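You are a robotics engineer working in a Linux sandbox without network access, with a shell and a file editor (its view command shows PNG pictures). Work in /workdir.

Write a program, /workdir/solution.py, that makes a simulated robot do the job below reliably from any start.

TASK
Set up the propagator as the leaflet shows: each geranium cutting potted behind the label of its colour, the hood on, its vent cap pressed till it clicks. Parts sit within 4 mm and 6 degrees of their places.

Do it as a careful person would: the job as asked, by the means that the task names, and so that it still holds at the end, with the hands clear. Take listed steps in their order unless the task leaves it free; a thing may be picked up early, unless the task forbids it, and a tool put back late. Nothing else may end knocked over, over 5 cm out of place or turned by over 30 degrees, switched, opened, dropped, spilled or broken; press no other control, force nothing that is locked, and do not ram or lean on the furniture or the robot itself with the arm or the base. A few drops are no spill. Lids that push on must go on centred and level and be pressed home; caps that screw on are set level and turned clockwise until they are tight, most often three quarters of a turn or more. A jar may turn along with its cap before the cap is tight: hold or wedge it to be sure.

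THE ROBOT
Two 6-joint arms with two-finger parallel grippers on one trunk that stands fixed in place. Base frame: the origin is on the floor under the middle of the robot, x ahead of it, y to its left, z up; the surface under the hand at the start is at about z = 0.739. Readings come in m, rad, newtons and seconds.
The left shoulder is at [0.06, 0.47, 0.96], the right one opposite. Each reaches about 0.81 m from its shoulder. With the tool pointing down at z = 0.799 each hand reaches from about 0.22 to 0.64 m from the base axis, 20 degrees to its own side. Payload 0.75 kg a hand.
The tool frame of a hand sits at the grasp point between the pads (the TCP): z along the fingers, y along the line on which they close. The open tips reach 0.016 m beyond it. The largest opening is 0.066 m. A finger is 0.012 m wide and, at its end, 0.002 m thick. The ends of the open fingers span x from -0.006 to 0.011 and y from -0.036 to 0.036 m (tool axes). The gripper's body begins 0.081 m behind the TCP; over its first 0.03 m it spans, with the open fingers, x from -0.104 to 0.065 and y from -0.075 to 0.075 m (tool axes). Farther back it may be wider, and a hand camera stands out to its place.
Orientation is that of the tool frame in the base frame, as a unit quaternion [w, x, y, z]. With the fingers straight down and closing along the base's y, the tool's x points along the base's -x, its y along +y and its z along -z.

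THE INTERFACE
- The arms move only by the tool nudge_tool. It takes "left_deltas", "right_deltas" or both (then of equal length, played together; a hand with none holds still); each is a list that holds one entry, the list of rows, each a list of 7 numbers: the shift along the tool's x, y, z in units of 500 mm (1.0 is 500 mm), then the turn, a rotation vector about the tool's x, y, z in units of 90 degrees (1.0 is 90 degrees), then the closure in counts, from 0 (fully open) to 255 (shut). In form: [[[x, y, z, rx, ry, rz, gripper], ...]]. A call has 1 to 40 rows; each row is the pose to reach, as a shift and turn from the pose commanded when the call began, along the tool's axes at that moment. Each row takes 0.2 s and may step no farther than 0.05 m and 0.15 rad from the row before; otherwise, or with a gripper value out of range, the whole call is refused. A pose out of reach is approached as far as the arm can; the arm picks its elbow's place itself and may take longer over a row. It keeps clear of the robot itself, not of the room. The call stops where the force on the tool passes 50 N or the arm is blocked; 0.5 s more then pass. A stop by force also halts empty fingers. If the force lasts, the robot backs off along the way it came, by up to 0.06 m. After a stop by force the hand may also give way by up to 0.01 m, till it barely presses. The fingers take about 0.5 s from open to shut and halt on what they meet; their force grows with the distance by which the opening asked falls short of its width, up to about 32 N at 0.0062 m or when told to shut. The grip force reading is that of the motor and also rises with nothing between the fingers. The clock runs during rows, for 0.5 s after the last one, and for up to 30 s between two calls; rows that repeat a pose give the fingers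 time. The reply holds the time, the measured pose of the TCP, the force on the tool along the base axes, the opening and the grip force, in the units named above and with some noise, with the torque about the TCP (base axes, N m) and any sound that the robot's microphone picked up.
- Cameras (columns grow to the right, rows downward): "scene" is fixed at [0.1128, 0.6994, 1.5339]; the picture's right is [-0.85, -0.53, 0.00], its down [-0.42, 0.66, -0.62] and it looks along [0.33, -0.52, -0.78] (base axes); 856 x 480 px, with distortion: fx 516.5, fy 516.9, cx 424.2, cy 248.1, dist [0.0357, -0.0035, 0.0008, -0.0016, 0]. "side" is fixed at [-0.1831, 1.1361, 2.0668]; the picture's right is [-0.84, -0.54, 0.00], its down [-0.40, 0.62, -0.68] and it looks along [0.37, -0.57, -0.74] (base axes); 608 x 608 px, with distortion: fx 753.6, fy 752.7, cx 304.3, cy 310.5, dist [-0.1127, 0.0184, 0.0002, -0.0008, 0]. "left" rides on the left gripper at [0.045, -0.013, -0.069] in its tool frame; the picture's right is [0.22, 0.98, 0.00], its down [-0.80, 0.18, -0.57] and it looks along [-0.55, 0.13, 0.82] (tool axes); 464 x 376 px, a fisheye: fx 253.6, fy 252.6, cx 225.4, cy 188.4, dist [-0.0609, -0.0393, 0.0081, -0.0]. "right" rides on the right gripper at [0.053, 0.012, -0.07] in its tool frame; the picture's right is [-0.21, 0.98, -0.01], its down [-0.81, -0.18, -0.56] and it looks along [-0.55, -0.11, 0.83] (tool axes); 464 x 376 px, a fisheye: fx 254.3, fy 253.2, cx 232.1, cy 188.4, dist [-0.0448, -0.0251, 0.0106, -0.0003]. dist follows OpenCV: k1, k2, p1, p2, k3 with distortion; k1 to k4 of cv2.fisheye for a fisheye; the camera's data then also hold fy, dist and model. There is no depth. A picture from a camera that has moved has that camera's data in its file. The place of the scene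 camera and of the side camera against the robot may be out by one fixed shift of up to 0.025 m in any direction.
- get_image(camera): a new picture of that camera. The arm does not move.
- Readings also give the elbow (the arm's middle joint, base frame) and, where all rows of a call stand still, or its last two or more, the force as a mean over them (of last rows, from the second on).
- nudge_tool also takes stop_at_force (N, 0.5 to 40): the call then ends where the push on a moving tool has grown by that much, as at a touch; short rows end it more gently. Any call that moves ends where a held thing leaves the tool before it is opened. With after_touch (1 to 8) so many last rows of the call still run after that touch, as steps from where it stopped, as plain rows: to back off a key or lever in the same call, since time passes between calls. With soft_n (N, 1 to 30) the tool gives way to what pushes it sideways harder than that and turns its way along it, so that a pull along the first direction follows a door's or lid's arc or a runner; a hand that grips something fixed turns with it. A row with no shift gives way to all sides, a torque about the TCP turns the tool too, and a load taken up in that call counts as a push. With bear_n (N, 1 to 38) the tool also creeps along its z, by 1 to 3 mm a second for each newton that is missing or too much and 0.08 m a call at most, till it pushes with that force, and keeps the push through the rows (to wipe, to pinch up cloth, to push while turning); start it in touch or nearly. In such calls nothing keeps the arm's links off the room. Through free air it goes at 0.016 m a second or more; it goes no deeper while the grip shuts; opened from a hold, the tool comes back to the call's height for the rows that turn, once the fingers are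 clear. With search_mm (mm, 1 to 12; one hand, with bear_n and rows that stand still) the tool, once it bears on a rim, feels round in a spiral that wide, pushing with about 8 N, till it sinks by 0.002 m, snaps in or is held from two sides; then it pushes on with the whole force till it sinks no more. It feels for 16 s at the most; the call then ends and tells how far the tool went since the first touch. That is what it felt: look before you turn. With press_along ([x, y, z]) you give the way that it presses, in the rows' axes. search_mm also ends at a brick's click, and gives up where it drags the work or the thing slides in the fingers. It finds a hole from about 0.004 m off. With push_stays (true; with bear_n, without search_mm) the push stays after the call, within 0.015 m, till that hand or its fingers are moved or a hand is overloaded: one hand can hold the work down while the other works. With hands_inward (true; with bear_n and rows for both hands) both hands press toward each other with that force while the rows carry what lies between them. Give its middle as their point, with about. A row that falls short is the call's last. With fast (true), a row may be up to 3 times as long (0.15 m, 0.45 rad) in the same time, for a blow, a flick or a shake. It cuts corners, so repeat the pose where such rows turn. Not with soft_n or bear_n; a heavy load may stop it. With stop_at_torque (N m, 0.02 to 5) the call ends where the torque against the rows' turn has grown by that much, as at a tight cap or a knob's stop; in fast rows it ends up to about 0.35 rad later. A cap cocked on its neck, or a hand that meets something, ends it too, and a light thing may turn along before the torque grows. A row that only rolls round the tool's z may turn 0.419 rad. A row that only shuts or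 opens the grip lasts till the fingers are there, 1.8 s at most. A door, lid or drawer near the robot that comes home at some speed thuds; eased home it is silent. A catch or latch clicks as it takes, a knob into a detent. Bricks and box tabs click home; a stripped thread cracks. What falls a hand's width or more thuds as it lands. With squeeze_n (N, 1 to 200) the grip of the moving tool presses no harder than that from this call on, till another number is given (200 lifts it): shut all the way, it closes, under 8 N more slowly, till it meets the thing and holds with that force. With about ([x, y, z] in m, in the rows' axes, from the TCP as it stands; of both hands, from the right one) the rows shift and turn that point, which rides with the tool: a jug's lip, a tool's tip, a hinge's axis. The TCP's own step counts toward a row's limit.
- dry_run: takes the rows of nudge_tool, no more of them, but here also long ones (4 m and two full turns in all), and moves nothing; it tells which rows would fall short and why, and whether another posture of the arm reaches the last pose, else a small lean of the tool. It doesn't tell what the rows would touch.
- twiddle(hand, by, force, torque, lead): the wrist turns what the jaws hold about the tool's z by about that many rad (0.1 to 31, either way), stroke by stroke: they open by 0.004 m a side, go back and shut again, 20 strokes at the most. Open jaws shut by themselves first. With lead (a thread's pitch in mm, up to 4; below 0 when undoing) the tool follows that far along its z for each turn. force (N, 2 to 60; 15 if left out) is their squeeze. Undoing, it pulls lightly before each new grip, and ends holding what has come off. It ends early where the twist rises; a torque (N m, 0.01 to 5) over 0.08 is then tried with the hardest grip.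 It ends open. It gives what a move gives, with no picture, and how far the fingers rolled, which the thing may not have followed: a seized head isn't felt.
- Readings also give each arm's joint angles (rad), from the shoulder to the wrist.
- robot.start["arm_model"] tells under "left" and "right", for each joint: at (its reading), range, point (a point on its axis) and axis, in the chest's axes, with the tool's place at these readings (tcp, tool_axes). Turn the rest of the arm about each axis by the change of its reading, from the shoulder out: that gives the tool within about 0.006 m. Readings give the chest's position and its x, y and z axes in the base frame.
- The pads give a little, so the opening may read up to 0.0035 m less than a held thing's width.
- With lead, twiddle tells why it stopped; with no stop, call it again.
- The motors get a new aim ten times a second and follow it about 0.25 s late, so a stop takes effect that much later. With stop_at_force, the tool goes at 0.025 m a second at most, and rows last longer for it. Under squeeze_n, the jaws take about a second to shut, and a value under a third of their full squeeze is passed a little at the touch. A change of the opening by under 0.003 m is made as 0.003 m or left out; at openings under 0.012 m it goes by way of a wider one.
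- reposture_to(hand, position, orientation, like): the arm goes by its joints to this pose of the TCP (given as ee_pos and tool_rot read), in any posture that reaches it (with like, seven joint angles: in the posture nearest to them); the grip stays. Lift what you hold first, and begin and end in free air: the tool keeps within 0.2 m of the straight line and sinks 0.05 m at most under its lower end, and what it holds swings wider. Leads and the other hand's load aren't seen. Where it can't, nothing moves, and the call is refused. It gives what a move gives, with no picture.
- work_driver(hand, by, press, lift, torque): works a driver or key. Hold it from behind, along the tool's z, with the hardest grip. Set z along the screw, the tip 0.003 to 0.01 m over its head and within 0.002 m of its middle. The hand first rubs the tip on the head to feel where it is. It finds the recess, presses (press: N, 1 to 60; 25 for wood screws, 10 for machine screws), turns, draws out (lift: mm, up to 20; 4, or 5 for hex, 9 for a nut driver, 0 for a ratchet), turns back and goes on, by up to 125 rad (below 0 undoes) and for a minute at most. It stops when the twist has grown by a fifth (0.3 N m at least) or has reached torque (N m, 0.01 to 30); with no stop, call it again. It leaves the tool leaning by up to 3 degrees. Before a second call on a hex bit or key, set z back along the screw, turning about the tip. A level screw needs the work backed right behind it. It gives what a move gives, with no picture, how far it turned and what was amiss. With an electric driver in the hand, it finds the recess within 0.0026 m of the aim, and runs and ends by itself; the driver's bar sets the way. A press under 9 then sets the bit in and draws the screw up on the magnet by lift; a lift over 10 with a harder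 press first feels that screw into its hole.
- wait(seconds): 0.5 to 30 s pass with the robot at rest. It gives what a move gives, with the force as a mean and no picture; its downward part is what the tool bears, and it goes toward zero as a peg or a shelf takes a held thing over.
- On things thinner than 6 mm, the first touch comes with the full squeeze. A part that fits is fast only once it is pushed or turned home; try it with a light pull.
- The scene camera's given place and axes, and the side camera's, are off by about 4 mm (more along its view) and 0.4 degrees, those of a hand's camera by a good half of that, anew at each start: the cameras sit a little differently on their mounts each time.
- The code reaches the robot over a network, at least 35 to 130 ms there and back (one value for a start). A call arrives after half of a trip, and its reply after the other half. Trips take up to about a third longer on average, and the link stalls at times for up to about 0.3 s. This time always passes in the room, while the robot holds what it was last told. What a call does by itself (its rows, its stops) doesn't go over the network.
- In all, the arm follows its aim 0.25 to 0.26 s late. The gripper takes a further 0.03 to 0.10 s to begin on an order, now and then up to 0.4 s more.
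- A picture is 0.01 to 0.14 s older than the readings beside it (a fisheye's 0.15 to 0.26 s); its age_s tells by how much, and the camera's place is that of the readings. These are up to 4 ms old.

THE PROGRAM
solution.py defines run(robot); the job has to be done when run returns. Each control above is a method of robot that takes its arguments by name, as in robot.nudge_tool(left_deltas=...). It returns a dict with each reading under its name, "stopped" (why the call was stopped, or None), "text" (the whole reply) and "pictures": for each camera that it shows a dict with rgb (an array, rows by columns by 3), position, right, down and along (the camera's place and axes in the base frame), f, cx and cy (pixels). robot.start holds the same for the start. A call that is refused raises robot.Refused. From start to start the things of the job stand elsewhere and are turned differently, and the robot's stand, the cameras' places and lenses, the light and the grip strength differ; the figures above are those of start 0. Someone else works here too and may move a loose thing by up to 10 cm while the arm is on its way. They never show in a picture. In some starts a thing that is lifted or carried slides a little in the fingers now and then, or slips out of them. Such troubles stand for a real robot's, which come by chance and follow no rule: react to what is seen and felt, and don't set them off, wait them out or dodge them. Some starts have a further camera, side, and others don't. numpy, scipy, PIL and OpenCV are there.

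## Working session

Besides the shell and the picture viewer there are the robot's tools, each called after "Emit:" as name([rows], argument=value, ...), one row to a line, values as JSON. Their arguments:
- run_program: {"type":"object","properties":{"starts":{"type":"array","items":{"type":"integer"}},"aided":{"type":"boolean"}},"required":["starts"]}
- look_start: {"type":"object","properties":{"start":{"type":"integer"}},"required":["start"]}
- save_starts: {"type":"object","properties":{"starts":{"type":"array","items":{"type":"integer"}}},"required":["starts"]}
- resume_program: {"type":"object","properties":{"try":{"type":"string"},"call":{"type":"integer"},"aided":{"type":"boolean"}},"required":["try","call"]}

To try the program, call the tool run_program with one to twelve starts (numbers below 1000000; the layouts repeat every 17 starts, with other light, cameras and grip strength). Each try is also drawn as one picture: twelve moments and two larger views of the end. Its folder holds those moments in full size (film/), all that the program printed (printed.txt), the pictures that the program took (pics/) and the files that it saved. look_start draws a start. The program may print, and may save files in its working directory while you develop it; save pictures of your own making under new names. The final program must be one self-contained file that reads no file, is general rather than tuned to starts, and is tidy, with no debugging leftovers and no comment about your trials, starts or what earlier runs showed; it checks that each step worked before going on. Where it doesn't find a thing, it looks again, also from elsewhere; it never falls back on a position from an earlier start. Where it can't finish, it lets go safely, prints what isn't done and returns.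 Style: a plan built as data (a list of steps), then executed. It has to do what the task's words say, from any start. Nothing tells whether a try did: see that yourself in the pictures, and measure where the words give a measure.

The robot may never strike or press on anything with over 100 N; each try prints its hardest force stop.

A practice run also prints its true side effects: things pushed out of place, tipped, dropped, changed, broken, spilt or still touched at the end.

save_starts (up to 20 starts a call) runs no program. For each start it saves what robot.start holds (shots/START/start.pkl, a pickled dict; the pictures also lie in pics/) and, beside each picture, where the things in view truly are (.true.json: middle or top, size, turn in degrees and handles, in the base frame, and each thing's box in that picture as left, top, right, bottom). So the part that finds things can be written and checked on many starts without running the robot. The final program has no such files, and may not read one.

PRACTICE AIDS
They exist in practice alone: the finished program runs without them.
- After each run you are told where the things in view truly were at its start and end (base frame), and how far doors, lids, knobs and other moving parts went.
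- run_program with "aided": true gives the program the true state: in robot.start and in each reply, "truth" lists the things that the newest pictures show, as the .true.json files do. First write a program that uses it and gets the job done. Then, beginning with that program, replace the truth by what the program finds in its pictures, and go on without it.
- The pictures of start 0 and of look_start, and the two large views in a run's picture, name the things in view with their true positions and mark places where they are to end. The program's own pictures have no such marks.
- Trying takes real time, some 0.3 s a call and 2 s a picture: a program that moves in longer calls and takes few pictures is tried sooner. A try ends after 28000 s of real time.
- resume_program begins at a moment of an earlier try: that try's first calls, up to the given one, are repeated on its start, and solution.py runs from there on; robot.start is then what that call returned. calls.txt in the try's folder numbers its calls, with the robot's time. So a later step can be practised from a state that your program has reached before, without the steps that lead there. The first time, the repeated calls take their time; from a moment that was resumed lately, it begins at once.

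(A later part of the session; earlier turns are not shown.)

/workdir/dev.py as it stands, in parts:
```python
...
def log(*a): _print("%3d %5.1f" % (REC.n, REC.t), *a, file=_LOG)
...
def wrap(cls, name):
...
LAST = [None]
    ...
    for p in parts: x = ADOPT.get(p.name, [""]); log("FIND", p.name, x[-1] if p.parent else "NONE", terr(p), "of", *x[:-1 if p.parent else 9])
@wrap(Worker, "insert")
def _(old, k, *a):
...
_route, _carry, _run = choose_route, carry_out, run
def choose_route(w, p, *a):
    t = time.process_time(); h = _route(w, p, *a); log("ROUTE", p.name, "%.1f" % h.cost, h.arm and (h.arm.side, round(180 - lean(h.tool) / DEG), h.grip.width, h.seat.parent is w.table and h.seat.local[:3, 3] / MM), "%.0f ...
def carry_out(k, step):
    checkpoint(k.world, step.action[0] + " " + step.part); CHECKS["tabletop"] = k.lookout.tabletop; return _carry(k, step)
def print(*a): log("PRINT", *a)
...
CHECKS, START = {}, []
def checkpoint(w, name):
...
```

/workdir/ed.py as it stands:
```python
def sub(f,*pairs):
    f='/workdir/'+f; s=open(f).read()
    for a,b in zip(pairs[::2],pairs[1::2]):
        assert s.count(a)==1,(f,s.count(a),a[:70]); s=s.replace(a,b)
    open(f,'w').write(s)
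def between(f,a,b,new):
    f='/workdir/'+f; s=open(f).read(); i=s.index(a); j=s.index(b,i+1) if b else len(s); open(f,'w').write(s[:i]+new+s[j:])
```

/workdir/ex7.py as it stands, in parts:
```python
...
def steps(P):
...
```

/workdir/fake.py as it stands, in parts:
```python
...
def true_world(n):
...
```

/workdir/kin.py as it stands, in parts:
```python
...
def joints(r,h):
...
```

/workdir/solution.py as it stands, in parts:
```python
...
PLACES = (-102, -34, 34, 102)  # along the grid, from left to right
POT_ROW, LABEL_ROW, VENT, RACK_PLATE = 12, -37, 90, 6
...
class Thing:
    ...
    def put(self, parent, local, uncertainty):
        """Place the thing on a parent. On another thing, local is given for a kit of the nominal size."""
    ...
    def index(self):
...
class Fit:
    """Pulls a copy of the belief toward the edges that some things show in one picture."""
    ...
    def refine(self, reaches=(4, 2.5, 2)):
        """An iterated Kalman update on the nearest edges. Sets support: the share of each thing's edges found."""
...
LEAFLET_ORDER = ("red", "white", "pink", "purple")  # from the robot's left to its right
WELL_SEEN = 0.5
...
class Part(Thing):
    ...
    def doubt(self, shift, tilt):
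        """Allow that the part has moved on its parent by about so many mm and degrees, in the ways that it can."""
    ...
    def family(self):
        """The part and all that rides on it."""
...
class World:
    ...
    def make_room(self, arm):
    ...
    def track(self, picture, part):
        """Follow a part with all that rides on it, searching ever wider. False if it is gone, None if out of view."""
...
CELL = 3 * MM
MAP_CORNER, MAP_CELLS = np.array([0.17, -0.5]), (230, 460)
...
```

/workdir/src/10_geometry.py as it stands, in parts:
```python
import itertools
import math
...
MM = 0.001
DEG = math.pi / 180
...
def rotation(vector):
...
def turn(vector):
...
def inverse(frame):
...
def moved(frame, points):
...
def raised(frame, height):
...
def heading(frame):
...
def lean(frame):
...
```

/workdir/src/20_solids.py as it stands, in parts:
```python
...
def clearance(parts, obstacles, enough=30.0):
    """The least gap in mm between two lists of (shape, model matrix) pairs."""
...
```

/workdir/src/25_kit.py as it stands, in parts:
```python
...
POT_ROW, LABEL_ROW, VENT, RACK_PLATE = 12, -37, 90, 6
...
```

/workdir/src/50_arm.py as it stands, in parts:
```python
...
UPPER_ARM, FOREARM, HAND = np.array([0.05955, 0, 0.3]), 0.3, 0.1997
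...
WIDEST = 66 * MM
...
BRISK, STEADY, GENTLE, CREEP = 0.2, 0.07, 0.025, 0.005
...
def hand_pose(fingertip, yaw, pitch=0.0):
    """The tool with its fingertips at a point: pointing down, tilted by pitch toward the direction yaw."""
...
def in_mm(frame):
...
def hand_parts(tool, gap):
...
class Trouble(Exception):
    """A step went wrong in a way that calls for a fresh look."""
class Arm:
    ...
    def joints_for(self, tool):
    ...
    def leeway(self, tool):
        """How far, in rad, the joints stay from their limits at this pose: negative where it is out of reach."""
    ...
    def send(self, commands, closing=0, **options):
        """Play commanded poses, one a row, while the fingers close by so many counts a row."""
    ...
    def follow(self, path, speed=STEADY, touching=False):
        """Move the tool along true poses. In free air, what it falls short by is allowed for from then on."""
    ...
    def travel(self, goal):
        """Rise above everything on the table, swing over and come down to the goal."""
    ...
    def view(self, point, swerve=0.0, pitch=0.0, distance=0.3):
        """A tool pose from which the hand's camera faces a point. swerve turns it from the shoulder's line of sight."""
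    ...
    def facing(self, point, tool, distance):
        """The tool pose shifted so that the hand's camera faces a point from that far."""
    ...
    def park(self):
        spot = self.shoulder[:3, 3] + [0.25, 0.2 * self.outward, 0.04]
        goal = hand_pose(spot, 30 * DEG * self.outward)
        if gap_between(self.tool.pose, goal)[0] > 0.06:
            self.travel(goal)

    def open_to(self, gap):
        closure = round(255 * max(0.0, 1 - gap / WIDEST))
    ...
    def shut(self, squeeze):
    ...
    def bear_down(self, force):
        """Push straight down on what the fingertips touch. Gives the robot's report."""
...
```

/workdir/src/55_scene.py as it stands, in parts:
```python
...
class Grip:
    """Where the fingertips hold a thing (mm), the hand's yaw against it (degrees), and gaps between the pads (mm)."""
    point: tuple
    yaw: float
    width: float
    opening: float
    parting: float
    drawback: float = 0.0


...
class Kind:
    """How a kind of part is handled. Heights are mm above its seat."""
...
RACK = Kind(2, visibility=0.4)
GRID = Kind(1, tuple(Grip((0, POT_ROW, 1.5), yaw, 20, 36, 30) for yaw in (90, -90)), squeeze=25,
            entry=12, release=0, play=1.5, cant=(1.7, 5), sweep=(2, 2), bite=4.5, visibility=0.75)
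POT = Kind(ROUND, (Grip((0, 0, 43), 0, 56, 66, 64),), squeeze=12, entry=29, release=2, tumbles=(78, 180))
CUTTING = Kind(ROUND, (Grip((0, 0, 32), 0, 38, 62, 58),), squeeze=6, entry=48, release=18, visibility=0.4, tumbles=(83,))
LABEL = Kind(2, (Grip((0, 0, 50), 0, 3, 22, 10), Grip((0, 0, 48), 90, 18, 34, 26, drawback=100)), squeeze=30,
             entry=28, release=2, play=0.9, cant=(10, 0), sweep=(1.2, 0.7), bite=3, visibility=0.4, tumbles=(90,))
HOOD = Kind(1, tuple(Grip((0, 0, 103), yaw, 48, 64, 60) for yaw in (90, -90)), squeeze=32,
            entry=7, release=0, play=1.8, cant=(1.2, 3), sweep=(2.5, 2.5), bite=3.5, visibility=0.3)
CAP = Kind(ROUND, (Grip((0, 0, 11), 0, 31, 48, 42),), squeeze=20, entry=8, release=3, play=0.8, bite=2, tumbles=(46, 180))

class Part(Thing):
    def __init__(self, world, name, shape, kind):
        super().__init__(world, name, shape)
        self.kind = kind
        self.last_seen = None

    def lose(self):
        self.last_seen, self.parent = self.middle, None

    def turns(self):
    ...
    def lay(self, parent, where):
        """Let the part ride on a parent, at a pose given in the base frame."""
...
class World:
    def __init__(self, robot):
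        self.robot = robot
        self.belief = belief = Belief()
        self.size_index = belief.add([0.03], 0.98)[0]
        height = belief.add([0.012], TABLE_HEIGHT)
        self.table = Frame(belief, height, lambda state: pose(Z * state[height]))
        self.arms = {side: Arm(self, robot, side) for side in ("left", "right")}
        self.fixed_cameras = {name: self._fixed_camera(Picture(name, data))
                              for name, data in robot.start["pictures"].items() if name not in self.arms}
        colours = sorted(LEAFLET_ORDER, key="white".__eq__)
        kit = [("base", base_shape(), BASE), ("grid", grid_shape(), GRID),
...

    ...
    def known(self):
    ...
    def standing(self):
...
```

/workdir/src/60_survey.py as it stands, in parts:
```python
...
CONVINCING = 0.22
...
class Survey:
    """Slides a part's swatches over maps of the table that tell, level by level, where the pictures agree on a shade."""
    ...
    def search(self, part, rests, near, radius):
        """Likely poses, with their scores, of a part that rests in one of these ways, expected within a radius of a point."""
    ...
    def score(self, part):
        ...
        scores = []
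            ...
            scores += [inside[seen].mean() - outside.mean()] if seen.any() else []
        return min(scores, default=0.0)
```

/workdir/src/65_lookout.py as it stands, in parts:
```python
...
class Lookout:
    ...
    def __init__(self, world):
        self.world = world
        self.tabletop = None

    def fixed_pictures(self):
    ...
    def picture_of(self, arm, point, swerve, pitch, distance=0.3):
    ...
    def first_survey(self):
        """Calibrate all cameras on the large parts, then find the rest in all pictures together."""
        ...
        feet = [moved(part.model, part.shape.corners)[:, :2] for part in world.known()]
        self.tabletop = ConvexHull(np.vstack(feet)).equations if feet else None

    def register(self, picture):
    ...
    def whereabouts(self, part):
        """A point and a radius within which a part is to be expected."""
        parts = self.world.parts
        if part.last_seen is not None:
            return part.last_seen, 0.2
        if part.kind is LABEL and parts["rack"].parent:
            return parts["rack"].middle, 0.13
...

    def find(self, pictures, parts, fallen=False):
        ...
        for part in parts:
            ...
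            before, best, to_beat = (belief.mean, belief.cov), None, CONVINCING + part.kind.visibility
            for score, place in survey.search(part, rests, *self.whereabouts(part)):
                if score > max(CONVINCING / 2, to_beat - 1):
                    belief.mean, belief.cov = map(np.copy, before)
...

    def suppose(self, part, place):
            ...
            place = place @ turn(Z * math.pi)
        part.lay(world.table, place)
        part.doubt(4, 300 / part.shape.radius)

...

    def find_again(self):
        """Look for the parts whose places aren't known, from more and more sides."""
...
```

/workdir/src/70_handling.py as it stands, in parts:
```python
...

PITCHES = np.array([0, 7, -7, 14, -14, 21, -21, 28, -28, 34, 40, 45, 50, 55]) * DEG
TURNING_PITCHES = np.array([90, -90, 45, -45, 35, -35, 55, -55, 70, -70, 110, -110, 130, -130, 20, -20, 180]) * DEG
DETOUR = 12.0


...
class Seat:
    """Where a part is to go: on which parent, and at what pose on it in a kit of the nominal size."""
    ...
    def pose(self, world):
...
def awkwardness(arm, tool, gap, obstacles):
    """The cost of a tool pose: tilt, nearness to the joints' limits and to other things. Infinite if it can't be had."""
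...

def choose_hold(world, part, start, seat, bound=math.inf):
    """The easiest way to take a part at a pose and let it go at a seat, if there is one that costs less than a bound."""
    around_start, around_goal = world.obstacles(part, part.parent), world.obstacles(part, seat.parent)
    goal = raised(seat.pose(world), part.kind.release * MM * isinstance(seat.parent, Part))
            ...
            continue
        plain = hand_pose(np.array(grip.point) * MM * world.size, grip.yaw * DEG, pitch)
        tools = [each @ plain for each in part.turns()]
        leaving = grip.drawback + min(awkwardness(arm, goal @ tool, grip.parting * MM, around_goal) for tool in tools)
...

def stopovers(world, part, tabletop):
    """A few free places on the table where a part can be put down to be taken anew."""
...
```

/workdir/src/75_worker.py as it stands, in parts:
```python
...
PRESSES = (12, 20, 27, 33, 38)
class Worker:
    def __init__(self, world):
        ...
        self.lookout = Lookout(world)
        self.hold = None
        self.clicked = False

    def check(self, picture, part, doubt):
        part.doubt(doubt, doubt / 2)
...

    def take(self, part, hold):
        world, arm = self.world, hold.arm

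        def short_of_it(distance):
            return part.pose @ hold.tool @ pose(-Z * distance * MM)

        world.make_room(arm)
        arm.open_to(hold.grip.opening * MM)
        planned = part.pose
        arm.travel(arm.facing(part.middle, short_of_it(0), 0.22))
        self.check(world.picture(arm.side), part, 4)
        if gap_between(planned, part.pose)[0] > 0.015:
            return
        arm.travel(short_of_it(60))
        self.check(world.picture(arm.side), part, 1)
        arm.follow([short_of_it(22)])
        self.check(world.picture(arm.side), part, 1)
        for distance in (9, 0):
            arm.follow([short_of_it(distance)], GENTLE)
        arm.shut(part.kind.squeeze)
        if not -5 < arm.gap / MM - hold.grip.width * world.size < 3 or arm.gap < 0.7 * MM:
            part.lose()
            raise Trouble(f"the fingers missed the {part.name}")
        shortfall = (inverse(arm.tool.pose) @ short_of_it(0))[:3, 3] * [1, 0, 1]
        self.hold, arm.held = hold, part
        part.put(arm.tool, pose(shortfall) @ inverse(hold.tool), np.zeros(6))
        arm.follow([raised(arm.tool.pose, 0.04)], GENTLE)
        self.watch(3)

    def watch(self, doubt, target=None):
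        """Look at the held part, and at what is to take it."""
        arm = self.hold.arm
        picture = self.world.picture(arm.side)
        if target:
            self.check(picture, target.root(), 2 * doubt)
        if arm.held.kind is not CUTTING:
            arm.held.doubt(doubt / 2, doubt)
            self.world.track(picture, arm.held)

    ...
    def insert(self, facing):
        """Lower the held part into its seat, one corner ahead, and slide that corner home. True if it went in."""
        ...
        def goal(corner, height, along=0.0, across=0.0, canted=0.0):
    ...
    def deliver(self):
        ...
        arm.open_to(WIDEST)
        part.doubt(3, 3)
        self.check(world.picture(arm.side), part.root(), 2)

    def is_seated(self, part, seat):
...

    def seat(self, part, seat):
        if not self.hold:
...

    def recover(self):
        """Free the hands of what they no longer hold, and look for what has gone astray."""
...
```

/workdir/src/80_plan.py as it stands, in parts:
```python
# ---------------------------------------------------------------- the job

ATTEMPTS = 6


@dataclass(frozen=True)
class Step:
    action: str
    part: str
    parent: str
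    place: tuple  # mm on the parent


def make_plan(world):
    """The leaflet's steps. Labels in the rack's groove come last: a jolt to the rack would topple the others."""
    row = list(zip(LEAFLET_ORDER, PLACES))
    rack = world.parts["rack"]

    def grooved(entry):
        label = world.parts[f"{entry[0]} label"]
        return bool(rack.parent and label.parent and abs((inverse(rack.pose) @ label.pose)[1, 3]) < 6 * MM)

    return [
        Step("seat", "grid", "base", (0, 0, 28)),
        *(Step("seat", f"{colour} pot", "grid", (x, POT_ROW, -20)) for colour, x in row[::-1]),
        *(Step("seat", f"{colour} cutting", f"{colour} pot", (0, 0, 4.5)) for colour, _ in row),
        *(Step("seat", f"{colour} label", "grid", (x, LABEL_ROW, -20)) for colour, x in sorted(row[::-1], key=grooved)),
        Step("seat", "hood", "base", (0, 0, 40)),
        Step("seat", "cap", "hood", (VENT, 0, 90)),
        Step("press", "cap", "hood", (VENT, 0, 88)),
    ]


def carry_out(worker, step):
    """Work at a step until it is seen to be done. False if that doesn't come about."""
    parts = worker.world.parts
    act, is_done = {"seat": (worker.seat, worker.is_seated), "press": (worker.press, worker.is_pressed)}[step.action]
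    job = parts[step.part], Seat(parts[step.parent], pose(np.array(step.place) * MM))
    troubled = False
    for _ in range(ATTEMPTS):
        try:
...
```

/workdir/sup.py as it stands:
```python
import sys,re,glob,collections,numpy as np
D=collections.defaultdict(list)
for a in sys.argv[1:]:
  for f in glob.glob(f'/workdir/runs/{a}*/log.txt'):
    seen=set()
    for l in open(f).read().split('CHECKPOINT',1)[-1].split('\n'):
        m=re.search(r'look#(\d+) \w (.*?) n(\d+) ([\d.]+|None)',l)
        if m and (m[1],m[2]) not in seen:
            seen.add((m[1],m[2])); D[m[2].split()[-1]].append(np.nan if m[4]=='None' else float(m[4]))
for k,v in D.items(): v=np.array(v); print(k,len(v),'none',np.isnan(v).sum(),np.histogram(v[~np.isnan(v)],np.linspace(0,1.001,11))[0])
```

```bash
cd /workdir && cat > t13.py <<'E'
from fake import *
n=sys.argv[1]
w=true_world(n); P=w.parts; print(w.size)
for st in make_plan(w)[:9]:
    p=P[st.part]; s=Seat(P[st.parent],pose(np.array(st.place)*MM)); p.lay(s.parent,s.pose(w))
for st in make_plan(w)[9:13]:
    p=P[st.part]; s=Seat(P[st.parent],pose(np.array(st.place)*MM)); g=p.kind.grips[0]
    print(p.name,p.pose[:3,3],heading(p.pose)/DEG)
    for pitch in (0,21):
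        o=[]
        for e in p.turns():
            tool=e@hand_pose(np.array(g.point)*MM*w.size,g.yaw*DEG,pitch*DEG)
            for T,gap in ((p.pose@tool,g.opening),(raised(s.pose(w),.002)@tool,g.parting)):
                room=sorted((round(clearance(hand_parts(T,gap*MM),[(q.shape,q.model)]),1),q.name) for q in w.standing() if q not in (p,s.parent))[0]
                o.append('%s %s %.2f |'%(*room,w.arms['left'].leeway(T)))
        print('  ',pitch,*o)
E
python t13.py 5; python t13.py 7 | head -7
```

```text
0.9503311258278145
purple label [0.643 0.697 0.751] -81.0
   0 30.0 base -0.16 | 3.9 purple cutting 0.57 | 30.0 base -0.16 | 3.9 purple cutting 0.58 |
   21 30.0 base -0.16 | 4.0 purple cutting 0.59 | 30.0 base -0.16 | 4.0 purple cutting 0.40 |
pink label [0.637 0.521 0.751] -81.0
   0 19.5 white label 0.21 | 3.9 pink cutting 0.67 | 16.3 white label 0.21 | 3.9 pink cutting 0.69 |
   21 10.8 white label 0.20 | 4.0 pink cutting 0.58 | 9.8 hood 0.13 | 4.0 pink cutting 0.54 |
white label [0.637 0.559 0.751] -94.0
   0 16.3 pink label 0.19 | 3.9 white cutting 0.71 | 16.8 pink label 0.17 | 3.9 white cutting 0.70 |
   21 22.4 pink label -0.11 | 4.0 white cutting 0.60 | 13.9 pink label 0.23 | 4.0 white cutting 0.64 |
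red label [0.643 0.616 0.751] -86.0
   0 30.0 base 0.03 | 3.9 red cutting 0.67 | 30.0 base -0.01 | 3.9 red cutting 0.66 |
   21 30.0 base -0.16 | 4.0 red cutting 0.64 | 23.5 white label 0.10 | 4.0 red cutting 0.72 |
0.956953642384106
purple label [0.623 0.508 0.749] 97.0
   0 30.0 base 0.29 | 4.0 purple cutting 0.29 | 28.9 red label 0.29 | 4.0 purple cutting 0.32 |
   21 22.3 red label 0.23 | 4.0 purple cutting 0.43 | 21.0 pink label 0.27 | 4.0 purple cutting -0.16 |
pink label [0.645 0.566 0.749] 103.0
   0 30.0 base 0.11 | 4.0 pink cutting 0.43 | 30.0 base 0.11 | 4.0 pink cutting 0.45 |
   21 19.7 purple label -0.01 | 4.0 pink cutting 0.52 | 30.0 base 0.10 | 4.0 pink cutting 0.27 |
```

```bash
cd /workdir && cat > t13.py <<'E'
from fake import *
for n in sys.argv[1:]:
  w=true_world(n); P=w.parts; print(n)
  for st in make_plan(w)[:13]:
    p=P[st.part]; s=Seat(P[st.parent],pose(np.array(st.place)*MM)); p.lay(s.parent,s.pose(w))
  p=P['hood']; g=p.kind.grips[0]; a=w.arms['left']
  for pitch in (40,45,50,55,58,61,64,67,70,75,80):
    T=p.pose@hand_pose(np.array(g.point)*MM*w.size,g.yaw*DEG,pitch*DEG)
    room=sorted((round(clearance(hand_parts(T,.064),[(q.shape,q.model)]),1),q.name) for q in w.standing() if q is not p)[0]
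    print('  ',pitch,*room,'own %.1f'%clearance(hand_parts(T,.064)[:1],[(p.shape,p.model)]),'fing %.1f'%min((moved(np.linalg.inv(p.model)@m,s.corners)[:,2].min()-96) for s,m in hand_parts(T,.064)[1:]),'%.2f'%a.leeway(T),'%.3f'%np.linalg.norm(moved(T,-Z*HAND)-a.shoulder[:3,3]),a.joints_for(T))
print(a.shoulder[:3,3])
E
python t13.py 14 10
```

```text
14
   40 30.0 base own 30.0 fing 3.7 -0.16 0.645 [-0.643  1.297  0.196  0.345  1.033 -0.552]
   45 26.6 pink cutting own 30.0 fing 3.4 -0.16 0.632 [-0.653  1.315  0.196  0.413  0.947 -0.602]
   50 21.0 pink cutting own 30.0 fing 3.1 -0.16 0.620 [-0.663  1.336  0.196  0.493  0.862 -0.665]
   55 11.9 pink cutting own 29.1 fing 2.8 -0.16 0.609 [-0.672  1.359  0.196  0.589  0.78  -0.745]
   58 7.5 pink cutting own 26.7 fing 2.7 -0.07 0.603 [-0.677  1.282  0.383  0.728  0.661 -0.897]
   61 5.8 white cutting own 26.6 fing 2.5 -0.02 0.598 [-0.682  1.232  0.516  0.892  0.577 -1.068]
   64 3.9 white cutting own 27.3 fing 2.4 0.00 0.594 [-0.686  1.208  0.598  1.066  0.527 -1.243]
   67 -0.1 white cutting own 27.7 fing 2.3 0.01 0.590 [-0.69   1.196  0.657  1.248  0.499 -1.425]
   70 -6.2 white cutting own 28.0 fing 2.2 0.02 0.587 [-0.694  1.193  0.701  1.431  0.49  -1.606]
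   75 -8.1 pink cutting own 26.8 fing -2.3 0.01 0.583 [-0.699  1.201  0.747  1.71   0.51  -1.878]
   80 -20.7 pink cutting own 25.2 fing -9.2 -0.01 0.581 [-0.703  1.223  0.768  1.933  0.559 -2.092]
10
   40 23.6 pink cutting own 30.0 fing 3.7 -0.16 0.621 [-0.65   1.309  0.196  0.394  1.05  -0.639]
   45 15.7 pink cutting own 30.0 fing 3.3 -0.16 0.608 [-0.662  1.328  0.196  0.471  0.969 -0.696]
   50 7.2 pink cutting own 30.0 fing 3.0 0.03 0.597 [-0.673  1.178  0.542  0.653  0.746 -0.902]
   55 -1.8 pink cutting own 30.0 fing 2.7 0.08 0.587 [-0.684  1.125  0.7    0.864  0.631 -1.117]
   58 -7.5 pink cutting own 27.0 fing 2.6 0.10 0.581 [-0.69   1.109  0.765  1.009  0.587 -1.262]
   61 -13.3 pink cutting own 27.7 fing 2.5 0.11 0.577 [-0.696  1.099  0.818  1.165  0.559 -1.417]
   64 -16.1 pink cutting own 28.4 fing 2.3 0.11 0.573 [-0.701  1.096  0.861  1.325  0.547 -1.575]
   67 -18.0 pink cutting own 28.9 fing 2.2 0.11 0.569 [-0.706  1.098  0.894  1.482  0.55  -1.728]
   70 -16.4 pink cutting own 29.1 fing 2.1 0.11 0.567 [-0.71   1.103  0.92   1.628  0.565 -1.871]
   75 -14.6 pink cutting own 27.5 fing -2.4 0.09 0.563 [-0.716  1.122  0.948  1.837  0.612 -2.073]
   80 -24.6 pink cutting own 25.9 fing -9.4 0.06 0.562 [-0.721  1.15   0.958  2.003  0.677 -2.227]
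[0.06 0.47 0.96]
```

```bash
cd /workdir && python - <<'E'
from ed import *
sub('src/55_scene.py','Grip((0, POT_ROW, 1.5)','Grip((0, POT_ROW, 5.5)','Grip((0, 0, 43)','Grip((0, 0, 47)','Grip((0, 0, 32)','Grip((0, 0, 35)',
'Grip((0, 0, 50), 0, 3, 22, 10), Grip((0, 0, 48), 90, 18, 34, 26, drawback=100)','Grip((0, 0, 54), 0, 3, 22, 10), Grip((0, 0, 54), 90, 18, 32, 26, drawback=20)',
'HOOD = Kind(1, tuple(Grip((0, 0, 103), yaw, 48, 64, 60) for yaw in (90, -90)), squeeze=32,',
'HOOD = Kind(1, tuple(Grip((0, 0, 107), yaw + skew, 49, 64, 60, drawback=abs(skew)) for skew in (0, -16, 16) for yaw in (90, -90)),\n            squeeze=32,',
'Grip((0, 0, 11)','Grip((0, 0, 13)','Where the fingertips hold','Where the pads hold')
sub('src/55_scene.py','''        self.last_seen = None

    def lose(self):
        self.last_seen, self.parent = self.middle, None
''','''        self.last_parent = self.last_pose = None

    def lose(self):
        self.last_parent, self.last_pose, self.parent = self.parent, self.pose, None
''')
sub('src/70_handling.py','45, 50, 55])','45, 50, 55, 60, 65, 70])',
'DETOUR = 12.0\n','PAD_DEPTH = 4 * MM\nDETOUR, AWKWARD = 10.0, 15.0\n',
'bound=math.inf):','bound=math.inf, foreseen=()):',
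'world.obstacles(part, part.parent), world.obstacles(part, seat.parent)','([*world.obstacles(part, each), *foreseen] for each in (part.parent, seat.parent))',
'grip.yaw * DEG, pitch)\n','grip.yaw * DEG, pitch) @ pose(Z * PAD_DEPTH)\n')
between('src/70_handling.py','def stopovers',None,'''def stopovers(world, part):
    """A few free places on the table where a part can be put down to be taken anew."""
    shoulders = np.array([arm.shoulder[:2, 3] for arm in world.arms.values()])
    spots = np.indices(np.array(MAP_CELLS) // 5).reshape(2, -1).T * 5 * CELL + MAP_CORNER
    reaches = np.linalg.norm(spots[:, None] - shoulders, axis=2)
    rests = [turn(Z * heading(part.pose)) @ part.rest()] * (part.kind is not LABEL)
    if lean(part.pose) > 0.3 and part.kind.tumbles:
        rests += [turn(Z * yaw * DEG) @ part.rest(part.kind.tumbles[0]) for yaw in range(0, 360, 60)]
    obstacles = world.obstacles(part)

    def is_free(seat, room):
        model = in_mm(seat.pose(world))
        overhang = (moved(model, part.shape.corners)[:, :2] @ world.tabletop[:, :2].T + world.tabletop[:, 2]).max()
        return overhang < -0.015 * (part.kind is not HOOD) and clearance([(part.shape, model)], obstacles, room) >= room

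    for rest, remoteness, room in itertools.product(rests, (reaches.max(1), *abs(reaches.T - 0.4)), (25, 60)):
        seats = (Seat(world.table, pose([*spot, rest[2, 3] * world.size], rest[:3, :3])) for spot in spots[remoteness.argsort()])
        yield from itertools.islice((seat for seat in seats if is_free(seat, room)), 1)


def choose_route(world, part, seat, detour=DETOUR, foreseen=()):
    """The hold with which a part starts for its seat: directly, or toward a stopover if that is worth the detour."""
    best = choose_hold(world, part, part.pose, seat, foreseen=foreseen)
    bound = best.cost - detour
    for stop in stopovers(world, part) if best.cost > DETOUR + 3 else ():
        first = choose_hold(world, part, part.pose, stop, bound)
        if first.arm:
            second = choose_hold(world, part, stop.pose(world), seat, bound - first.cost, foreseen)
            if second.arm:
                best, bound = first, first.cost + second.cost
    return best
''')
sub('src/65_lookout.py','        self.tabletop = None\n','','''        self.tabletop = ConvexHull(np.vstack(feet)).equations if feet else None
''','''        if feet:
            world.tabletop = ConvexHull(np.vstack(feet)).equations
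''','''        if part.last_seen is not None:
            return part.last_seen, 0.2
''','''        if part.last_parent:
            return part.last_pose[:3, 3], 0.2
''')
sub('src/55_scene.py','''        self.arms = {side: Arm''','''        self.tabletop = np.array([[0, 0, 1]])  # bounds of the area that is known to be table
        self.arms = {side: Arm''')
E
cat > t4.py <<'E'
from fake import *
def show(h): return '%s%d%s/%.0f'%(h.arm.side[0],round(180-lean(h.tool)/DEG),'*'*(h.grip.drawback>0),h.cost) if h.arm else '--'
for n in sys.argv[1:]:
    w=true_world(n); P=w.parts; t=time.time(); o=[]
    w.tabletop=ConvexHull(np.vstack([moved(p.model,p.shape.corners)[:,:2] for p in w.known()])).equations
    jobs=[(P[st.part],Seat(P[st.parent],pose(np.array(st.place)*MM))) for st in make_plan(w)[:15]]
    old={p:(p.parent,p.local) for p,_ in jobs[5:]}
    for p,s in jobs: p.lay(s.parent,s.pose(w))
    later={p.name:(p.shape,p.model) for p,_ in jobs[5:]}
    for p,x in old.items(): p.parent,p.local=x
    for name,seat in (('hood',jobs[13][1]),('cap',Seat(P['base'],pose(np.array([VENT,0,130])*MM)))):
        p=P[name]; f=[v for k,v in later.items() if k not in (name,'cap')]
        d=choose_hold(w,p,p.pose,seat,foreseen=f); h=choose_route(w,p,seat,0,f); o+=[name,show(d)]
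        if h.arm and h.seat is not seat: p.lay(w.table,h.seat.pose(w)); o+=['STAGE',show(h),p.pose[:2,3]-P['base'].pose[:2,3],show(choose_hold(w,p,p.pose,seat,foreseen=f))]
    print(n,*o,'%.0fs'%(time.time()-t),flush=True)
E
(python t4.py 0 1 2 3 4 5 6 7 8 > v/o1.txt & python t4.py 9 10 11 12 13 14 15 16 > v/o2.txt; wait; cat v/o1.txt v/o2.txt)
```

```text
0 hood l50/17 cap r50/17 STAGE r28/5 [-0.156 -0.124] l21/5 8s
1 hood l55/22 cap r34/14 STAGE r28/6 [-0.152 -0.086] l21/5 9s
2 hood l50/16 cap r21/4 4s
3 hood l45/13 cap r40/13 5s
4 hood l28/4 cap -- 4s
5 hood l28/4 cap -- STAGE l14/13 [-0.047  0.311] l7/2 6s
6 hood l28/7 cap l28/17 STAGE l34/12 [-0.03   0.309] l7/1 5s
7 hood l40/9 cap -- 5s
8 hood l40/11 cap -- STAGE r21/8 [-0.127 -0.261] r50/16 5s
9 hood l28/5 cap -- 4s
10 hood l45*/35 STAGE l55/21 [-0.125  0.166] l21/4 cap r45/17 8s
11 hood l21/2 cap -- 5s
12 hood l21/3 cap -- 5s
13 hood l50/18 cap r40/17 8s
14 hood l60*/39 cap r34/10 4s
15 hood l40/12 cap -- 5s
16 hood l21/2 cap -- 4s
```

```bash
cd /workdir && python - <<'E'
from ed import *
sub('src/70_handling.py','''    around_start, around_goal = ([*world.obstacles(part, each), *foreseen] for each in (part.parent, seat.parent))
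''','''    to_come = [(other.shape, other_seat.pose(world) @ inverse(other.pose) @ other.model) for other, other_seat in foreseen]
    around_start, around_goal = (world.obstacles(part, each, *dict(foreseen)) + to_come for each in (part.parent, seat.parent))
''')
E
cat > t4.py <<'E'
from fake import *
def show(h): return '%s%d%s/%.0f'%(h.arm.side[0],round(180-lean(h.tool)/DEG),'*'*(h.grip.drawback>0),h.cost) if h.arm else '--'
for n in sys.argv[1:]:
    w=true_world(n); P=w.parts; t=time.time(); o=[]
    w.tabletop=ConvexHull(np.vstack([moved(p.model,p.shape.corners)[:,:2] for p in w.known()])).equations
    jobs=[(P[st.part],Seat(P[st.parent],pose(np.array(st.place)*MM))) for st in make_plan(w)[:15]]
    for name,seat,done,f in (('hood',jobs[13][1],jobs[:5],jobs[5:9]),('cap',Seat(P['base'],pose(np.array([VENT,0,130])*MM)),jobs[:13],jobs[13:14])):
        for p,s in done: p.lay(s.parent,s.pose(w))
        p=P[name]
        d=choose_hold(w,p,p.pose,seat,foreseen=f); h=choose_route(w,p,seat,0,f); o+=[name,show(d)]
        if h.arm and h.seat is not seat: p.lay(w.table,h.seat.pose(w)); o+=['STAGE',show(h),p.pose[:2,3]-P['base'].pose[:2,3],show(choose_hold(w,p,p.pose,seat,foreseen=f))]
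    print(n,*o,'%.0fs'%(time.time()-t),flush=True)
E
(python t4.py 0 1 2 3 4 5 6 7 8 > v/o1.txt & python t4.py 9 10 11 12 13 14 15 16 > v/o2.txt; wait; cat v/o1.txt v/o2.txt)
```

```text
0 hood l50/17 cap r50/17 STAGE r28/4 [-0.141 -0.184] l21/5 7s
1 hood l55/22 cap r40/11 5s
2 hood l50/16 cap r14/4 3s
3 hood l45/13 cap r40/12 5s
4 hood l28/4 cap l34/16 3s
5 hood l28/4 cap -- STAGE l14/9 [-0.047  0.311] l7/2 5s
6 hood l28/7 cap l28/14 STAGE l34/7 [-0.03   0.309] l7/1 4s
7 hood l40/9 cap r50/18 STAGE r34/6 [-0.19 -0.19] l21/4 4s
8 hood l40/11 cap r45/15 STAGE r21/3 [-0.202 -0.156] l28/7 3s
9 hood l28/5 cap l50/27 STAGE r40/11 [-0.172 -0.246] l14/2 4s
10 hood l45*/35 STAGE l55/21 [-0.125  0.166] l21/4 cap r40/15 STAGE r34/6 [-0.17  -0.134] l28/8 7s
11 hood l21/2 cap l28/13 3s
12 hood l21/3 cap l34/12 1s
13 hood l50/18 cap r45/16 7s
14 hood l60*/39 cap r34/9 4s
15 hood l40/12 cap r40/11 0s
16 hood l21/2 cap -- STAGE l40/14 [-0.025  0.316] l0/1 4s
```

```bash
cd /workdir && python - <<'E'
from ed import *
sub('src/60_survey.py','return min(scores, default=0.0)','return min(scores, default=CONVINCING)')
sub('src/65_lookout.py','''            for score, place in survey.search(part, rests, *self.whereabouts(part)):
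''','''            candidates = survey.search(part, rests, *self.whereabouts(part))
            if part.last_parent in world.known():
                self.suppose(part, part.last_pose)
                candidates.insert(0, (survey.score(part) + CONVINCING, part.last_pose))
            for score, place in candidates:
''','''        part.lay(world.table, place)
        part.doubt(4, 300''','''        part.lay(part.last_parent if place is part.last_pose else world.table, place)
        part.doubt(4, 300''',
'''    def find_again(self):''','''    def colour_score(self, pictures, part):
        others = [other for other in self.world.standing() if other is not part]
        return Survey(self.world, pictures, others).score(part)

    def check(self, picture, part, doubt):
        """Follow a part that may have moved by about so many mm, or give it up as lost."""
        part.doubt(doubt, doubt / 2)
        tracked = self.world.track(picture, part)
        if not tracked:
            needed = 0.1 if tracked is None else 0.4 if part.kind.visibility < WELL_SEEN else math.inf
            if self.colour_score([picture], part) < needed:
                part.lose()
                raise Trouble(f"the {part.name} is not where it was")
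        return picture

    def shows(self, picture, part):
        support = Fit(self.world, picture, [part]).refine().support.get(part, 0)
        return support > part.kind.visibility + 0.1 or self.colour_score([picture], part) > 0.4

    def confirm(self, arm, parts):
        """See that parts are where they are thought to be, from further sides if need be. Those that aren't are lost."""
        root = parts[0].root()
        for swerve in (None, -40, 40, 0):
            if swerve is None:
                picture = self.world.picture(arm.side)
            else:
                picture = self.picture_of(arm, parts[0].middle, swerve, 0, 0.22)
            self.check(picture, root, 2)
            parts = [part for part in parts if not self.shows(picture, part)]
            if not parts:
                return
        for part in parts[::-1]:
            part.lose()
        raise Trouble(f"the {parts[0].name} is not seen in its place")

    def find_again(self):''')
sub('src/50_arm.py','''        goal = hand_pose(spot, 30 * DEG * self.outward)
''','''        goal = hand_pose(spot, 30 * DEG * self.outward)
        if self.held:
            goal[:3, :3] = rotation(Z * (0.6 * self.outward - self.joints[0])) @ self.tool.pose[:3, :3]
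            goal[:2, 3] += goal[:2, 2] * HAND / 2
''')
between('src/75_worker.py','    def check(self','    def watch(self','''    def take(self, part, hold):
        """Grip a part and lift it, unless it turns out to have moved."""
        world, arm = self.world, hold.arm

        def short_of_it(distance):
            return part.pose @ hold.tool @ pose(-Z * distance * MM)

        def has_moved(doubt):
            before = part.middle
            self.lookout.check(world.picture(arm.side), part, doubt)
            return np.linalg.norm(part.middle - before) > (4 + 3 * doubt) * MM

        world.make_room(arm)
        arm.open_to(WIDEST)
        arm.travel(arm.facing(part.middle, short_of_it(0), 0.22))
        if has_moved(4):
            return
        arm.open_to(hold.grip.opening * MM)
        arm.travel(short_of_it(60))
        if has_moved(1):
            return
        arm.follow([short_of_it(22)])
        if has_moved(1):
            return
        for distance in (9, 0):
            arm.follow([short_of_it(distance)], GENTLE)
        arm.shut(part.kind.squeeze)
        if not -5 < arm.gap / MM - hold.grip.width * world.size < 3 or arm.gap < 0.7 * MM:
            part.lose()
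            raise Trouble(f"the fingers missed the {part.name}")
        shortfall = (inverse(arm.tool.pose) @ short_of_it(0))[:3, 3] * [1, 0, 1]
        self.hold, arm.held = hold, part
        self.origin = Seat(world.table, inverse(world.table.pose) @ part.pose)
        part.put(arm.tool, pose(shortfall) @ inverse(hold.tool), np.zeros(6))
        arm.follow([raised(arm.tool.pose, 0.04)], GENTLE)
        self.watch(3)

''')
sub('src/75_worker.py','self.hold = None\n        self.clicked','self.hold = self.origin = None\n        self.clicked','self.check(picture, target.root()','self.lookout.check(picture, target.root()',
'''        part.doubt(3, 3)
        self.check(world.picture(arm.side), part.root(), 2)
''','''        part.doubt(3, 3)
        self.lookout.confirm(arm, [part])
''')
between('src/75_worker.py','    def seat(self','    def recover(self','''    def survey(self):
        self.lookout.first_survey()
        return True

    def seat(self, part, seat):
        if not self.hold and not self.is_seated(part, seat):
            hold = choose_route(self.world, part, seat)
            if not hold.arm:
                part.lose()
                raise Trouble(f"no hand can get at the {part.name}")
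            self.take(part, hold)
        if self.hold:
            self.deliver()
        return self.is_seated(part, seat)

    def stage(self, part, seat, foreseen):
        """Bring a part to a handier place if other parts, once seated, would stand in the way."""
        if not self.hold:
            hold = choose_route(self.world, part, seat, 0, foreseen)
            if not hold.arm or hold.seat is seat:
                return True
            self.take(part, hold)
        if not self.hold:
            return False
        self.deliver()
        return True

    def inspect(self, base):
        """Look once more at all that rides on the base. What isn't seen there is lost, for the next steps to mend."""
        arm = min(self.world.arms.values(), key=lambda each: np.linalg.norm(each.shoulder[:3, 3] - base.middle))
        self.world.make_room(arm)
        arm.travel(arm.view(base.middle, distance=0.25))
        riders = base.family()[1:]
        for part in riders:
            part.doubt(2, 1)
        with contextlib.suppress(Trouble):
            self.lookout.confirm(arm, riders)
        return True

    def press(self, part):
        """Press on the middle of a part with the shut fingertips, harder and harder until it clicks."""
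        world = self.world

        def over(height, yaw, pitch):
            return hand_pose(moved(part.model, Z * part.shape.corners[:, 2].max()) + Z * height * MM, yaw, pitch)

        obstacles = world.obstacles(part)
        arm, *attitude = min(itertools.product(world.arms.values(), np.arange(0, 360, 15) * DEG, PITCHES),
                             key=lambda way: awkwardness(way[0], over(0, *way[1:]), 0, obstacles))
        world.make_room(arm)
        arm.open_to(WIDEST)
        arm.travel(over(40, *attitude))
        part.doubt(1, 2)
        self.lookout.check(world.picture(arm.side), part.root(), 1)
        arm.shut(32)
        for height in (15, 3):
            arm.follow([over(height, *attitude)], GENTLE)
        self.clicked = self.clicked or any("click" in arm.bear_down(force) for force in PRESSES)
        arm.send([raised(arm.command, height) for height in (0.01, 0.02, 0.04, 0.06, 0.08)])
        arm.open_to(WIDEST)
        part.doubt(3, 3)
        self.lookout.confirm(arm, [part])
        return self.clicked

    def withdraw(self):
        """Put back what a hand still holds, and take the hands clear."""
        if self.hold:
            self.hold.seat = self.origin
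            self.deliver()
        for arm in self.world.arms.values():
            arm.park()
        return True

''')
sub('src/10_geometry.py','import itertools','import contextlib\nimport itertools')
sub('src/70_handling.py','DETOUR, AWKWARD = 10.0, 15.0','DETOUR = 10.0')
open('src/80_plan.py','w').write('''# ---------------------------------------------------------------- the job

ATTEMPTS = 8


@dataclass
class Step:
    action: str  # a method of Worker, which tells whether the step is seen to be done
    arguments: tuple = ()

    def parts(self):
        return [each.parent if isinstance(each, Seat) else each for each in self.arguments[:2]]

    def __str__(self):
        return " ".join([self.action, *(part.name for part in self.parts()[:1])])


def make_plan(world):
    """The leaflet's steps. Labels in the rack's groove come last: a jolt to the rack would topple the others."""
    parts, row = world.parts, list(zip(LEAFLET_ORDER, PLACES))

    def on(part, parent, *place):
        return parts[part], Seat(parts[parent], pose(np.array(place) * MM))

    def is_grooved(label):
        return bool(parts["rack"].parent and label.parent and abs((inverse(parts["rack"].pose) @ label.pose)[1, 3]) < 6 * MM)

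    grid = on("grid", "base", 0, 0, 28)
    pots = [on(f"{colour} pot", "grid", x, POT_ROW, -20) for colour, x in row[::-1]]
    cuttings = [on(f"{colour} cutting", f"{colour} pot", 0, 0, 4.5) for colour, _ in row]
    labels = [on(f"{colour} label", "grid", x, LABEL_ROW, -20) for colour, x in row[::-1]]
    labels.sort(key=lambda job: is_grooved(job[0]))
    hood, cap = on("hood", "base", 0, 0, 40), on("cap", "hood", VENT, 0, 90)
    return [
        *(Step("seat", job) for job in (grid, *pots)),
        Step("stage", (*hood, cuttings)),
        *(Step("seat", job) for job in (*cuttings, *labels)),
        Step("stage", (*on("cap", "base", VENT, 0, 130), [hood])),
        Step("inspect", (parts["base"],)),
        *(Step("seat", job) for job in (grid, *pots, *cuttings, *labels, hood, cap)),
        Step("press", (parts["cap"],)),
    ]


def carry_out(worker, step):
    """Work at a step until it is seen to be done. False if that doesn't come about."""
    def is_ready():
        return all(part.root().parent for part in step.parts())

    troubled = False
    for _ in range(ATTEMPTS):
        try:
            if troubled or not is_ready():
                worker.recover()
            troubled = False
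            if is_ready() and getattr(worker, step.action)(*step.arguments):
                return True
        except (Trouble, worker.world.robot.Refused) as trouble:
            print(f"{step}: {trouble}")
            troubled = True
    return False


def run(robot):
    worker = Worker(World(robot))
    carry_out(worker, Step("survey"))
    plan = make_plan(worker.world)
    left_over = list(itertools.dropwhile(lambda step: carry_out(worker, step), plan))
    carry_out(worker, Step("withdraw"))
    print("Not done: " + ", ".join(dict.fromkeys(map(str, left_over))) if left_over else "The propagator is set up.")
''')
sub('dev.py','''checkpoint(k.world, step.action[0] + " " + step.part); CHECKS["tabletop"] = k.lookout.tabletop; return _carry(k, step)''','''
    if str(step) not in CHECKS: checkpoint(k.world, str(step))
    CHECKS["tabletop"] = k.world.tabletop; return _carry(k, step)''',
'''@wrap(Worker, "insert")''','''@wrap(Lookout, "colour_score")
def _(old, k, pictures, part):
    x = old(k, pictures, part); log("COLOUR", part.name, "%.2f" % x); return x
@wrap(Lookout, "shows")
def _(old, k, picture, part):
    LAST[:] = [None]; x = old(k, picture, part); log("SHOWS", part.name, x, "%.2f" % LAST[0].get(part, -1)); return x
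@wrap(Worker, "insert")''','h.grip.width, h.seat','h.grip.drawback, h.seat')
E
cat > sm.py <<'E'
import sys,re,glob
for d in sorted(sum((glob.glob(f'/workdir/runs/{a}*') for a in sys.argv[1:]),[])):
    o=[]
    for l in open(d+'/log.txt'):
        w=re.sub(r' +',' ',l.strip()).replace('[ ','[').split(' ',2)
        if len(w)<3: continue
        n,_,t=w
        if t.startswith('FIND'):
            m=re.search(r' (-?\d\.\d\d)\+(\d\.\d\d)',t); e=re.search(r'err\[(.*?)\]',t); e=max(abs(float(x)) for x in e.group(1).split()) if e else 0
            if 'NONE' in t or e>14 or float(m[1])+float(m[2])<.9 or int(n)>40: o.append(f'{n}:{re.split(" err| of",t)[0]} e{e:.0f}')
        elif t.startswith('INSERT') and 'False' in t: o.append(f'{n}:ins-'+''.join(x[:2] for x in t[7:t.index('False')].split()))
        elif t.startswith('SEAT') and 'False' in t: o.append(f'{n}:{t[:t.index("err")-1] if "err" in t else t}')
        elif t.startswith('ROUTE') and 'array' in t: o.append(f'{n}:relay-'+''.join(x[:2] for x in re.split(r' \d',t[6:])[0].split()))
        elif t.startswith(('PRINT','TEXT')) : o.append(f'{n}:'+t.split(' ',1)[1].replace('nudge_tool ','').replace('is not where it was','GONE')[:70])
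        elif 'Error' in l: o.append(l.strip()[:150])
    p=[]
    for x in o:
        if not p or x!=p[-1]: p.append(x)
    print('##',d.split('/')[-1],' | '.join(p[:24]+p[24:][-1:]))
E
rm sm.sh; cat src/*.py dev.py ex8.py > solution.py; python -m pyflakes solution.py 2>/dev/null | head; python -c "import ast;ast.parse(open('solution.py').read())"
```

```text
(no output)
```

Emit:
run_program(starts=[21,29,34], aided=true)

```text
start 21: the program ran to its end; ended at 972 s after 561 calls; force stops 0; side effects: none; picture: runs/015_start21/film.png
truly, at the start (base frame, m): propagator base middle [0.498, 0.326, 0.77], turned -90.0 degrees; pot grid middle [0.343, 0.315, 0.751], turned -80.0 degrees; clay pot middle [0.319, 0.504, 0.773], turned -102.0 degrees; red geranium cutting middle [0.331, -0.015, 0.797], turned -77.0 degrees; red plant label middle [0.506, 0.606, 0.783], turned 116.0 degrees; clay pot middle [0.36, 0.658, 0.773], turned -126.0 degrees; white geranium cutting middle [0.311, 0.111, 0.797], turned -89.0 degrees; white plant label middle [0.476, 0.71, 0.783], turned -66.0 degrees; clay pot middle [0.389, 0.531, 0.773], turned -64.0 degrees; pink geranium cutting middle [0.501, -0.02, 0.797], turned -75.0 degrees; pink plant label middle [0.538, 0.594, 0.783], turned -59.0 degrees; clay pot middle [0.433, 0.6, 0.773], turned -79.0 degrees; purple geranium cutting middle [0.447, 0.103, 0.797], turned 85.0 degrees; purple plant label middle [0.511, 0.667, 0.783], turned 101.0 degrees; clear hood middle [0.643, 0.279, 0.804], turned -87.0 degrees; vent cap middle [0.623, 0.06, 0.756], turned -81.0 degrees
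truly, at the end (base frame, m): propagator base middle [0.506, 0.317, 0.77], turned -89.0 degrees; pot grid middle [0.505, 0.318, 0.779], turned -89.0 degrees; clay pot middle [0.518, 0.283, 0.781], turned -170.0 degrees; red geranium cutting middle [0.518, 0.418, 0.809], turned 57.0 degrees; red plant label middle [0.465, 0.419, 0.786], turned 91.0 degrees; clay pot middle [0.515, 0.419, 0.781], turned -116.0 degrees; white geranium cutting middle [0.515, 0.353, 0.809], turned -87.0 degrees; white plant label middle [0.468, 0.351, 0.786], turned 91.0 degrees; clay pot middle [0.519, 0.216, 0.781], turned -123.0 degrees; pink geranium cutting middle [0.516, 0.283, 0.809], turned 16.0 degrees; pink plant label middle [0.469, 0.282, 0.786], turned 91.0 degrees; clay pot middle [0.517, 0.351, 0.781], turned -135.0 degrees; purple geranium cutting middle [0.518, 0.219, 0.809], turned 60.0 degrees; purple plant label middle [0.471, 0.214, 0.786], turned -89.0 degrees; clear hood middle [0.504, 0.317, 0.844], turned -89.0 degrees; vent cap middle [0.506, 0.227, 0.889], turned -66.0 degrees

start 29: the program ran to its end; ended at 971 s after 561 calls; force stops 0; side effects: none; picture: runs/015_start29/film.png
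truly, at the start (base frame, m): propagator base middle [0.462, 0.284, 0.769], turned -93.0 degrees; pot grid middle [0.33, 0.272, 0.75], turned -90.0 degrees; clay pot middle [0.314, 0.503, 0.771], turned -50.0 degrees; red geranium cutting middle [0.431, 0.078, 0.795], turned -110.0 degrees; red plant label middle [0.513, 0.591, 0.781], turned 104.0 degrees; clay pot middle [0.325, 0.628, 0.771], turned -125.0 degrees; white geranium cutting middle [0.375, -0.056, 0.795], turned -69.0 degrees; white plant label middle [0.518, 0.556, 0.781], turned -84.0 degrees; clay pot middle [0.428, 0.51, 0.771], turned -71.0 degrees; pink geranium cutting middle [0.326, 0.095, 0.795], turned -103.0 degrees; pink plant label middle [0.556, 0.508, 0.781], turned 89.0 degrees; clay pot middle [0.419, 0.651, 0.771], turned -97.0 degrees; purple geranium cutting middle [0.509, -0.006, 0.795], turned -64.0 degrees; purple plant label middle [0.517, 0.662, 0.781], turned -80.0 degrees; clear hood middle [0.636, 0.318, 0.802], turned -91.0 degrees; vent cap middle [0.642, 0.119, 0.755], turned -88.0 degrees
truly, at the end (base frame, m): propagator base middle [0.461, 0.282, 0.769], turned -92.0 degrees; pot grid middle [0.461, 0.283, 0.777], turned -92.0 degrees; clay pot middle [0.472, 0.25, 0.779], turned -128.0 degrees; red geranium cutting middle [0.472, 0.381, 0.806], turned -128.0 degrees; red plant label middle [0.429, 0.382, 0.784], turned 88.0 degrees; clay pot middle [0.476, 0.379, 0.779], turned -107.0 degrees; white geranium cutting middle [0.474, 0.314, 0.806], turned 48.0 degrees; white plant label middle [0.426, 0.316, 0.784], turned -92.0 degrees; clay pot middle [0.473, 0.316, 0.779], turned -47.0 degrees; pink geranium cutting middle [0.473, 0.249, 0.806], turned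 -120.0 degrees; pink plant label middle [0.424, 0.251, 0.784], turned -92.0 degrees; clay pot middle [0.469, 0.185, 0.779], turned -136.0 degrees; purple geranium cutting middle [0.471, 0.187, 0.806], turned 23.0 degrees; purple plant label middle [0.423, 0.186, 0.784], turned -94.0 degrees; clear hood middle [0.46, 0.283, 0.84], turned -92.0 degrees; vent cap middle [0.457, 0.196, 0.883], turned -73.0 degrees

start 34: the program ran to its end; ended at 1154 s after 622 calls; force stops 0; side effects: none; picture: runs/015_start34/film.png
truly, at the start (base frame, m): propagator base middle [0.521, 0.179, 0.761], turned -89.0 degrees; pot grid middle [0.385, 0.17, 0.743], turned -91.0 degrees; clay pot middle [0.334, 0.381, 0.764], turned -134.0 degrees; red geranium cutting middle [0.476, -0.03, 0.787], turned -19.0 degrees; red plant label middle [0.62, 0.561, 0.774], turned 104.0 degrees; clay pot middle [0.301, 0.502, 0.764], turned 80.0 degrees; white geranium cutting middle [0.393, -0.042, 0.787], turned -107.0 degrees; white plant label middle [0.614, 0.422, 0.774], turned 94.0 degrees; clay pot middle [0.456, 0.371, 0.764], turned -86.0 degrees; pink geranium cutting middle [0.405, -0.129, 0.787], turned -169.0 degrees; pink plant label middle [0.594, 0.471, 0.774], turned 94.0 degrees; clay pot middle [0.46, 0.485, 0.764], turned 160.0 degrees; purple geranium cutting middle [0.467, -0.141, 0.787], turned -83.0 degrees; purple plant label middle [0.592, 0.518, 0.774], turned 99.0 degrees; clear hood middle [0.677, 0.097, 0.794], turned -92.0 degrees; vent cap middle [0.609, -0.155, 0.748], turned -110.0 degrees
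truly, at the end (base frame, m): propagator base middle [0.585, 0.193, 0.761], turned -77.0 degrees; pot grid middle [0.584, 0.192, 0.77], turned -77.0 degrees; clay pot middle [0.572, 0.288, 0.771], turned 118.0 degrees; red geranium cutting middle [0.571, 0.284, 0.798], turned -21.0 degrees; red plant label middle [0.527, 0.278, 0.776], turned -77.0 degrees; clay pot middle [0.617, 0.101, 0.771], turned 118.0 degrees; white geranium cutting middle [0.589, 0.226, 0.798], turned -144.0 degrees; white plant label middle [0.542, 0.215, 0.776], turned -77.0 degrees; clay pot middle [0.602, 0.164, 0.771], turned -71.0 degrees; pink geranium cutting middle [0.602, 0.165, 0.798], turned -70.0 degrees; pink plant label middle [0.557, 0.152, 0.776], turned 103.0 degrees; clay pot middle [0.588, 0.226, 0.771], turned 133.0 degrees; purple geranium cutting middle [0.616, 0.099, 0.798], turned -120.0 degrees; purple plant label middle [0.572, 0.09, 0.776], turned 103.0 degrees; clear hood middle [0.585, 0.195, 0.832], turned -77.0 degrees; vent cap middle [0.604, 0.111, 0.874], turned -84.0 degrees
```

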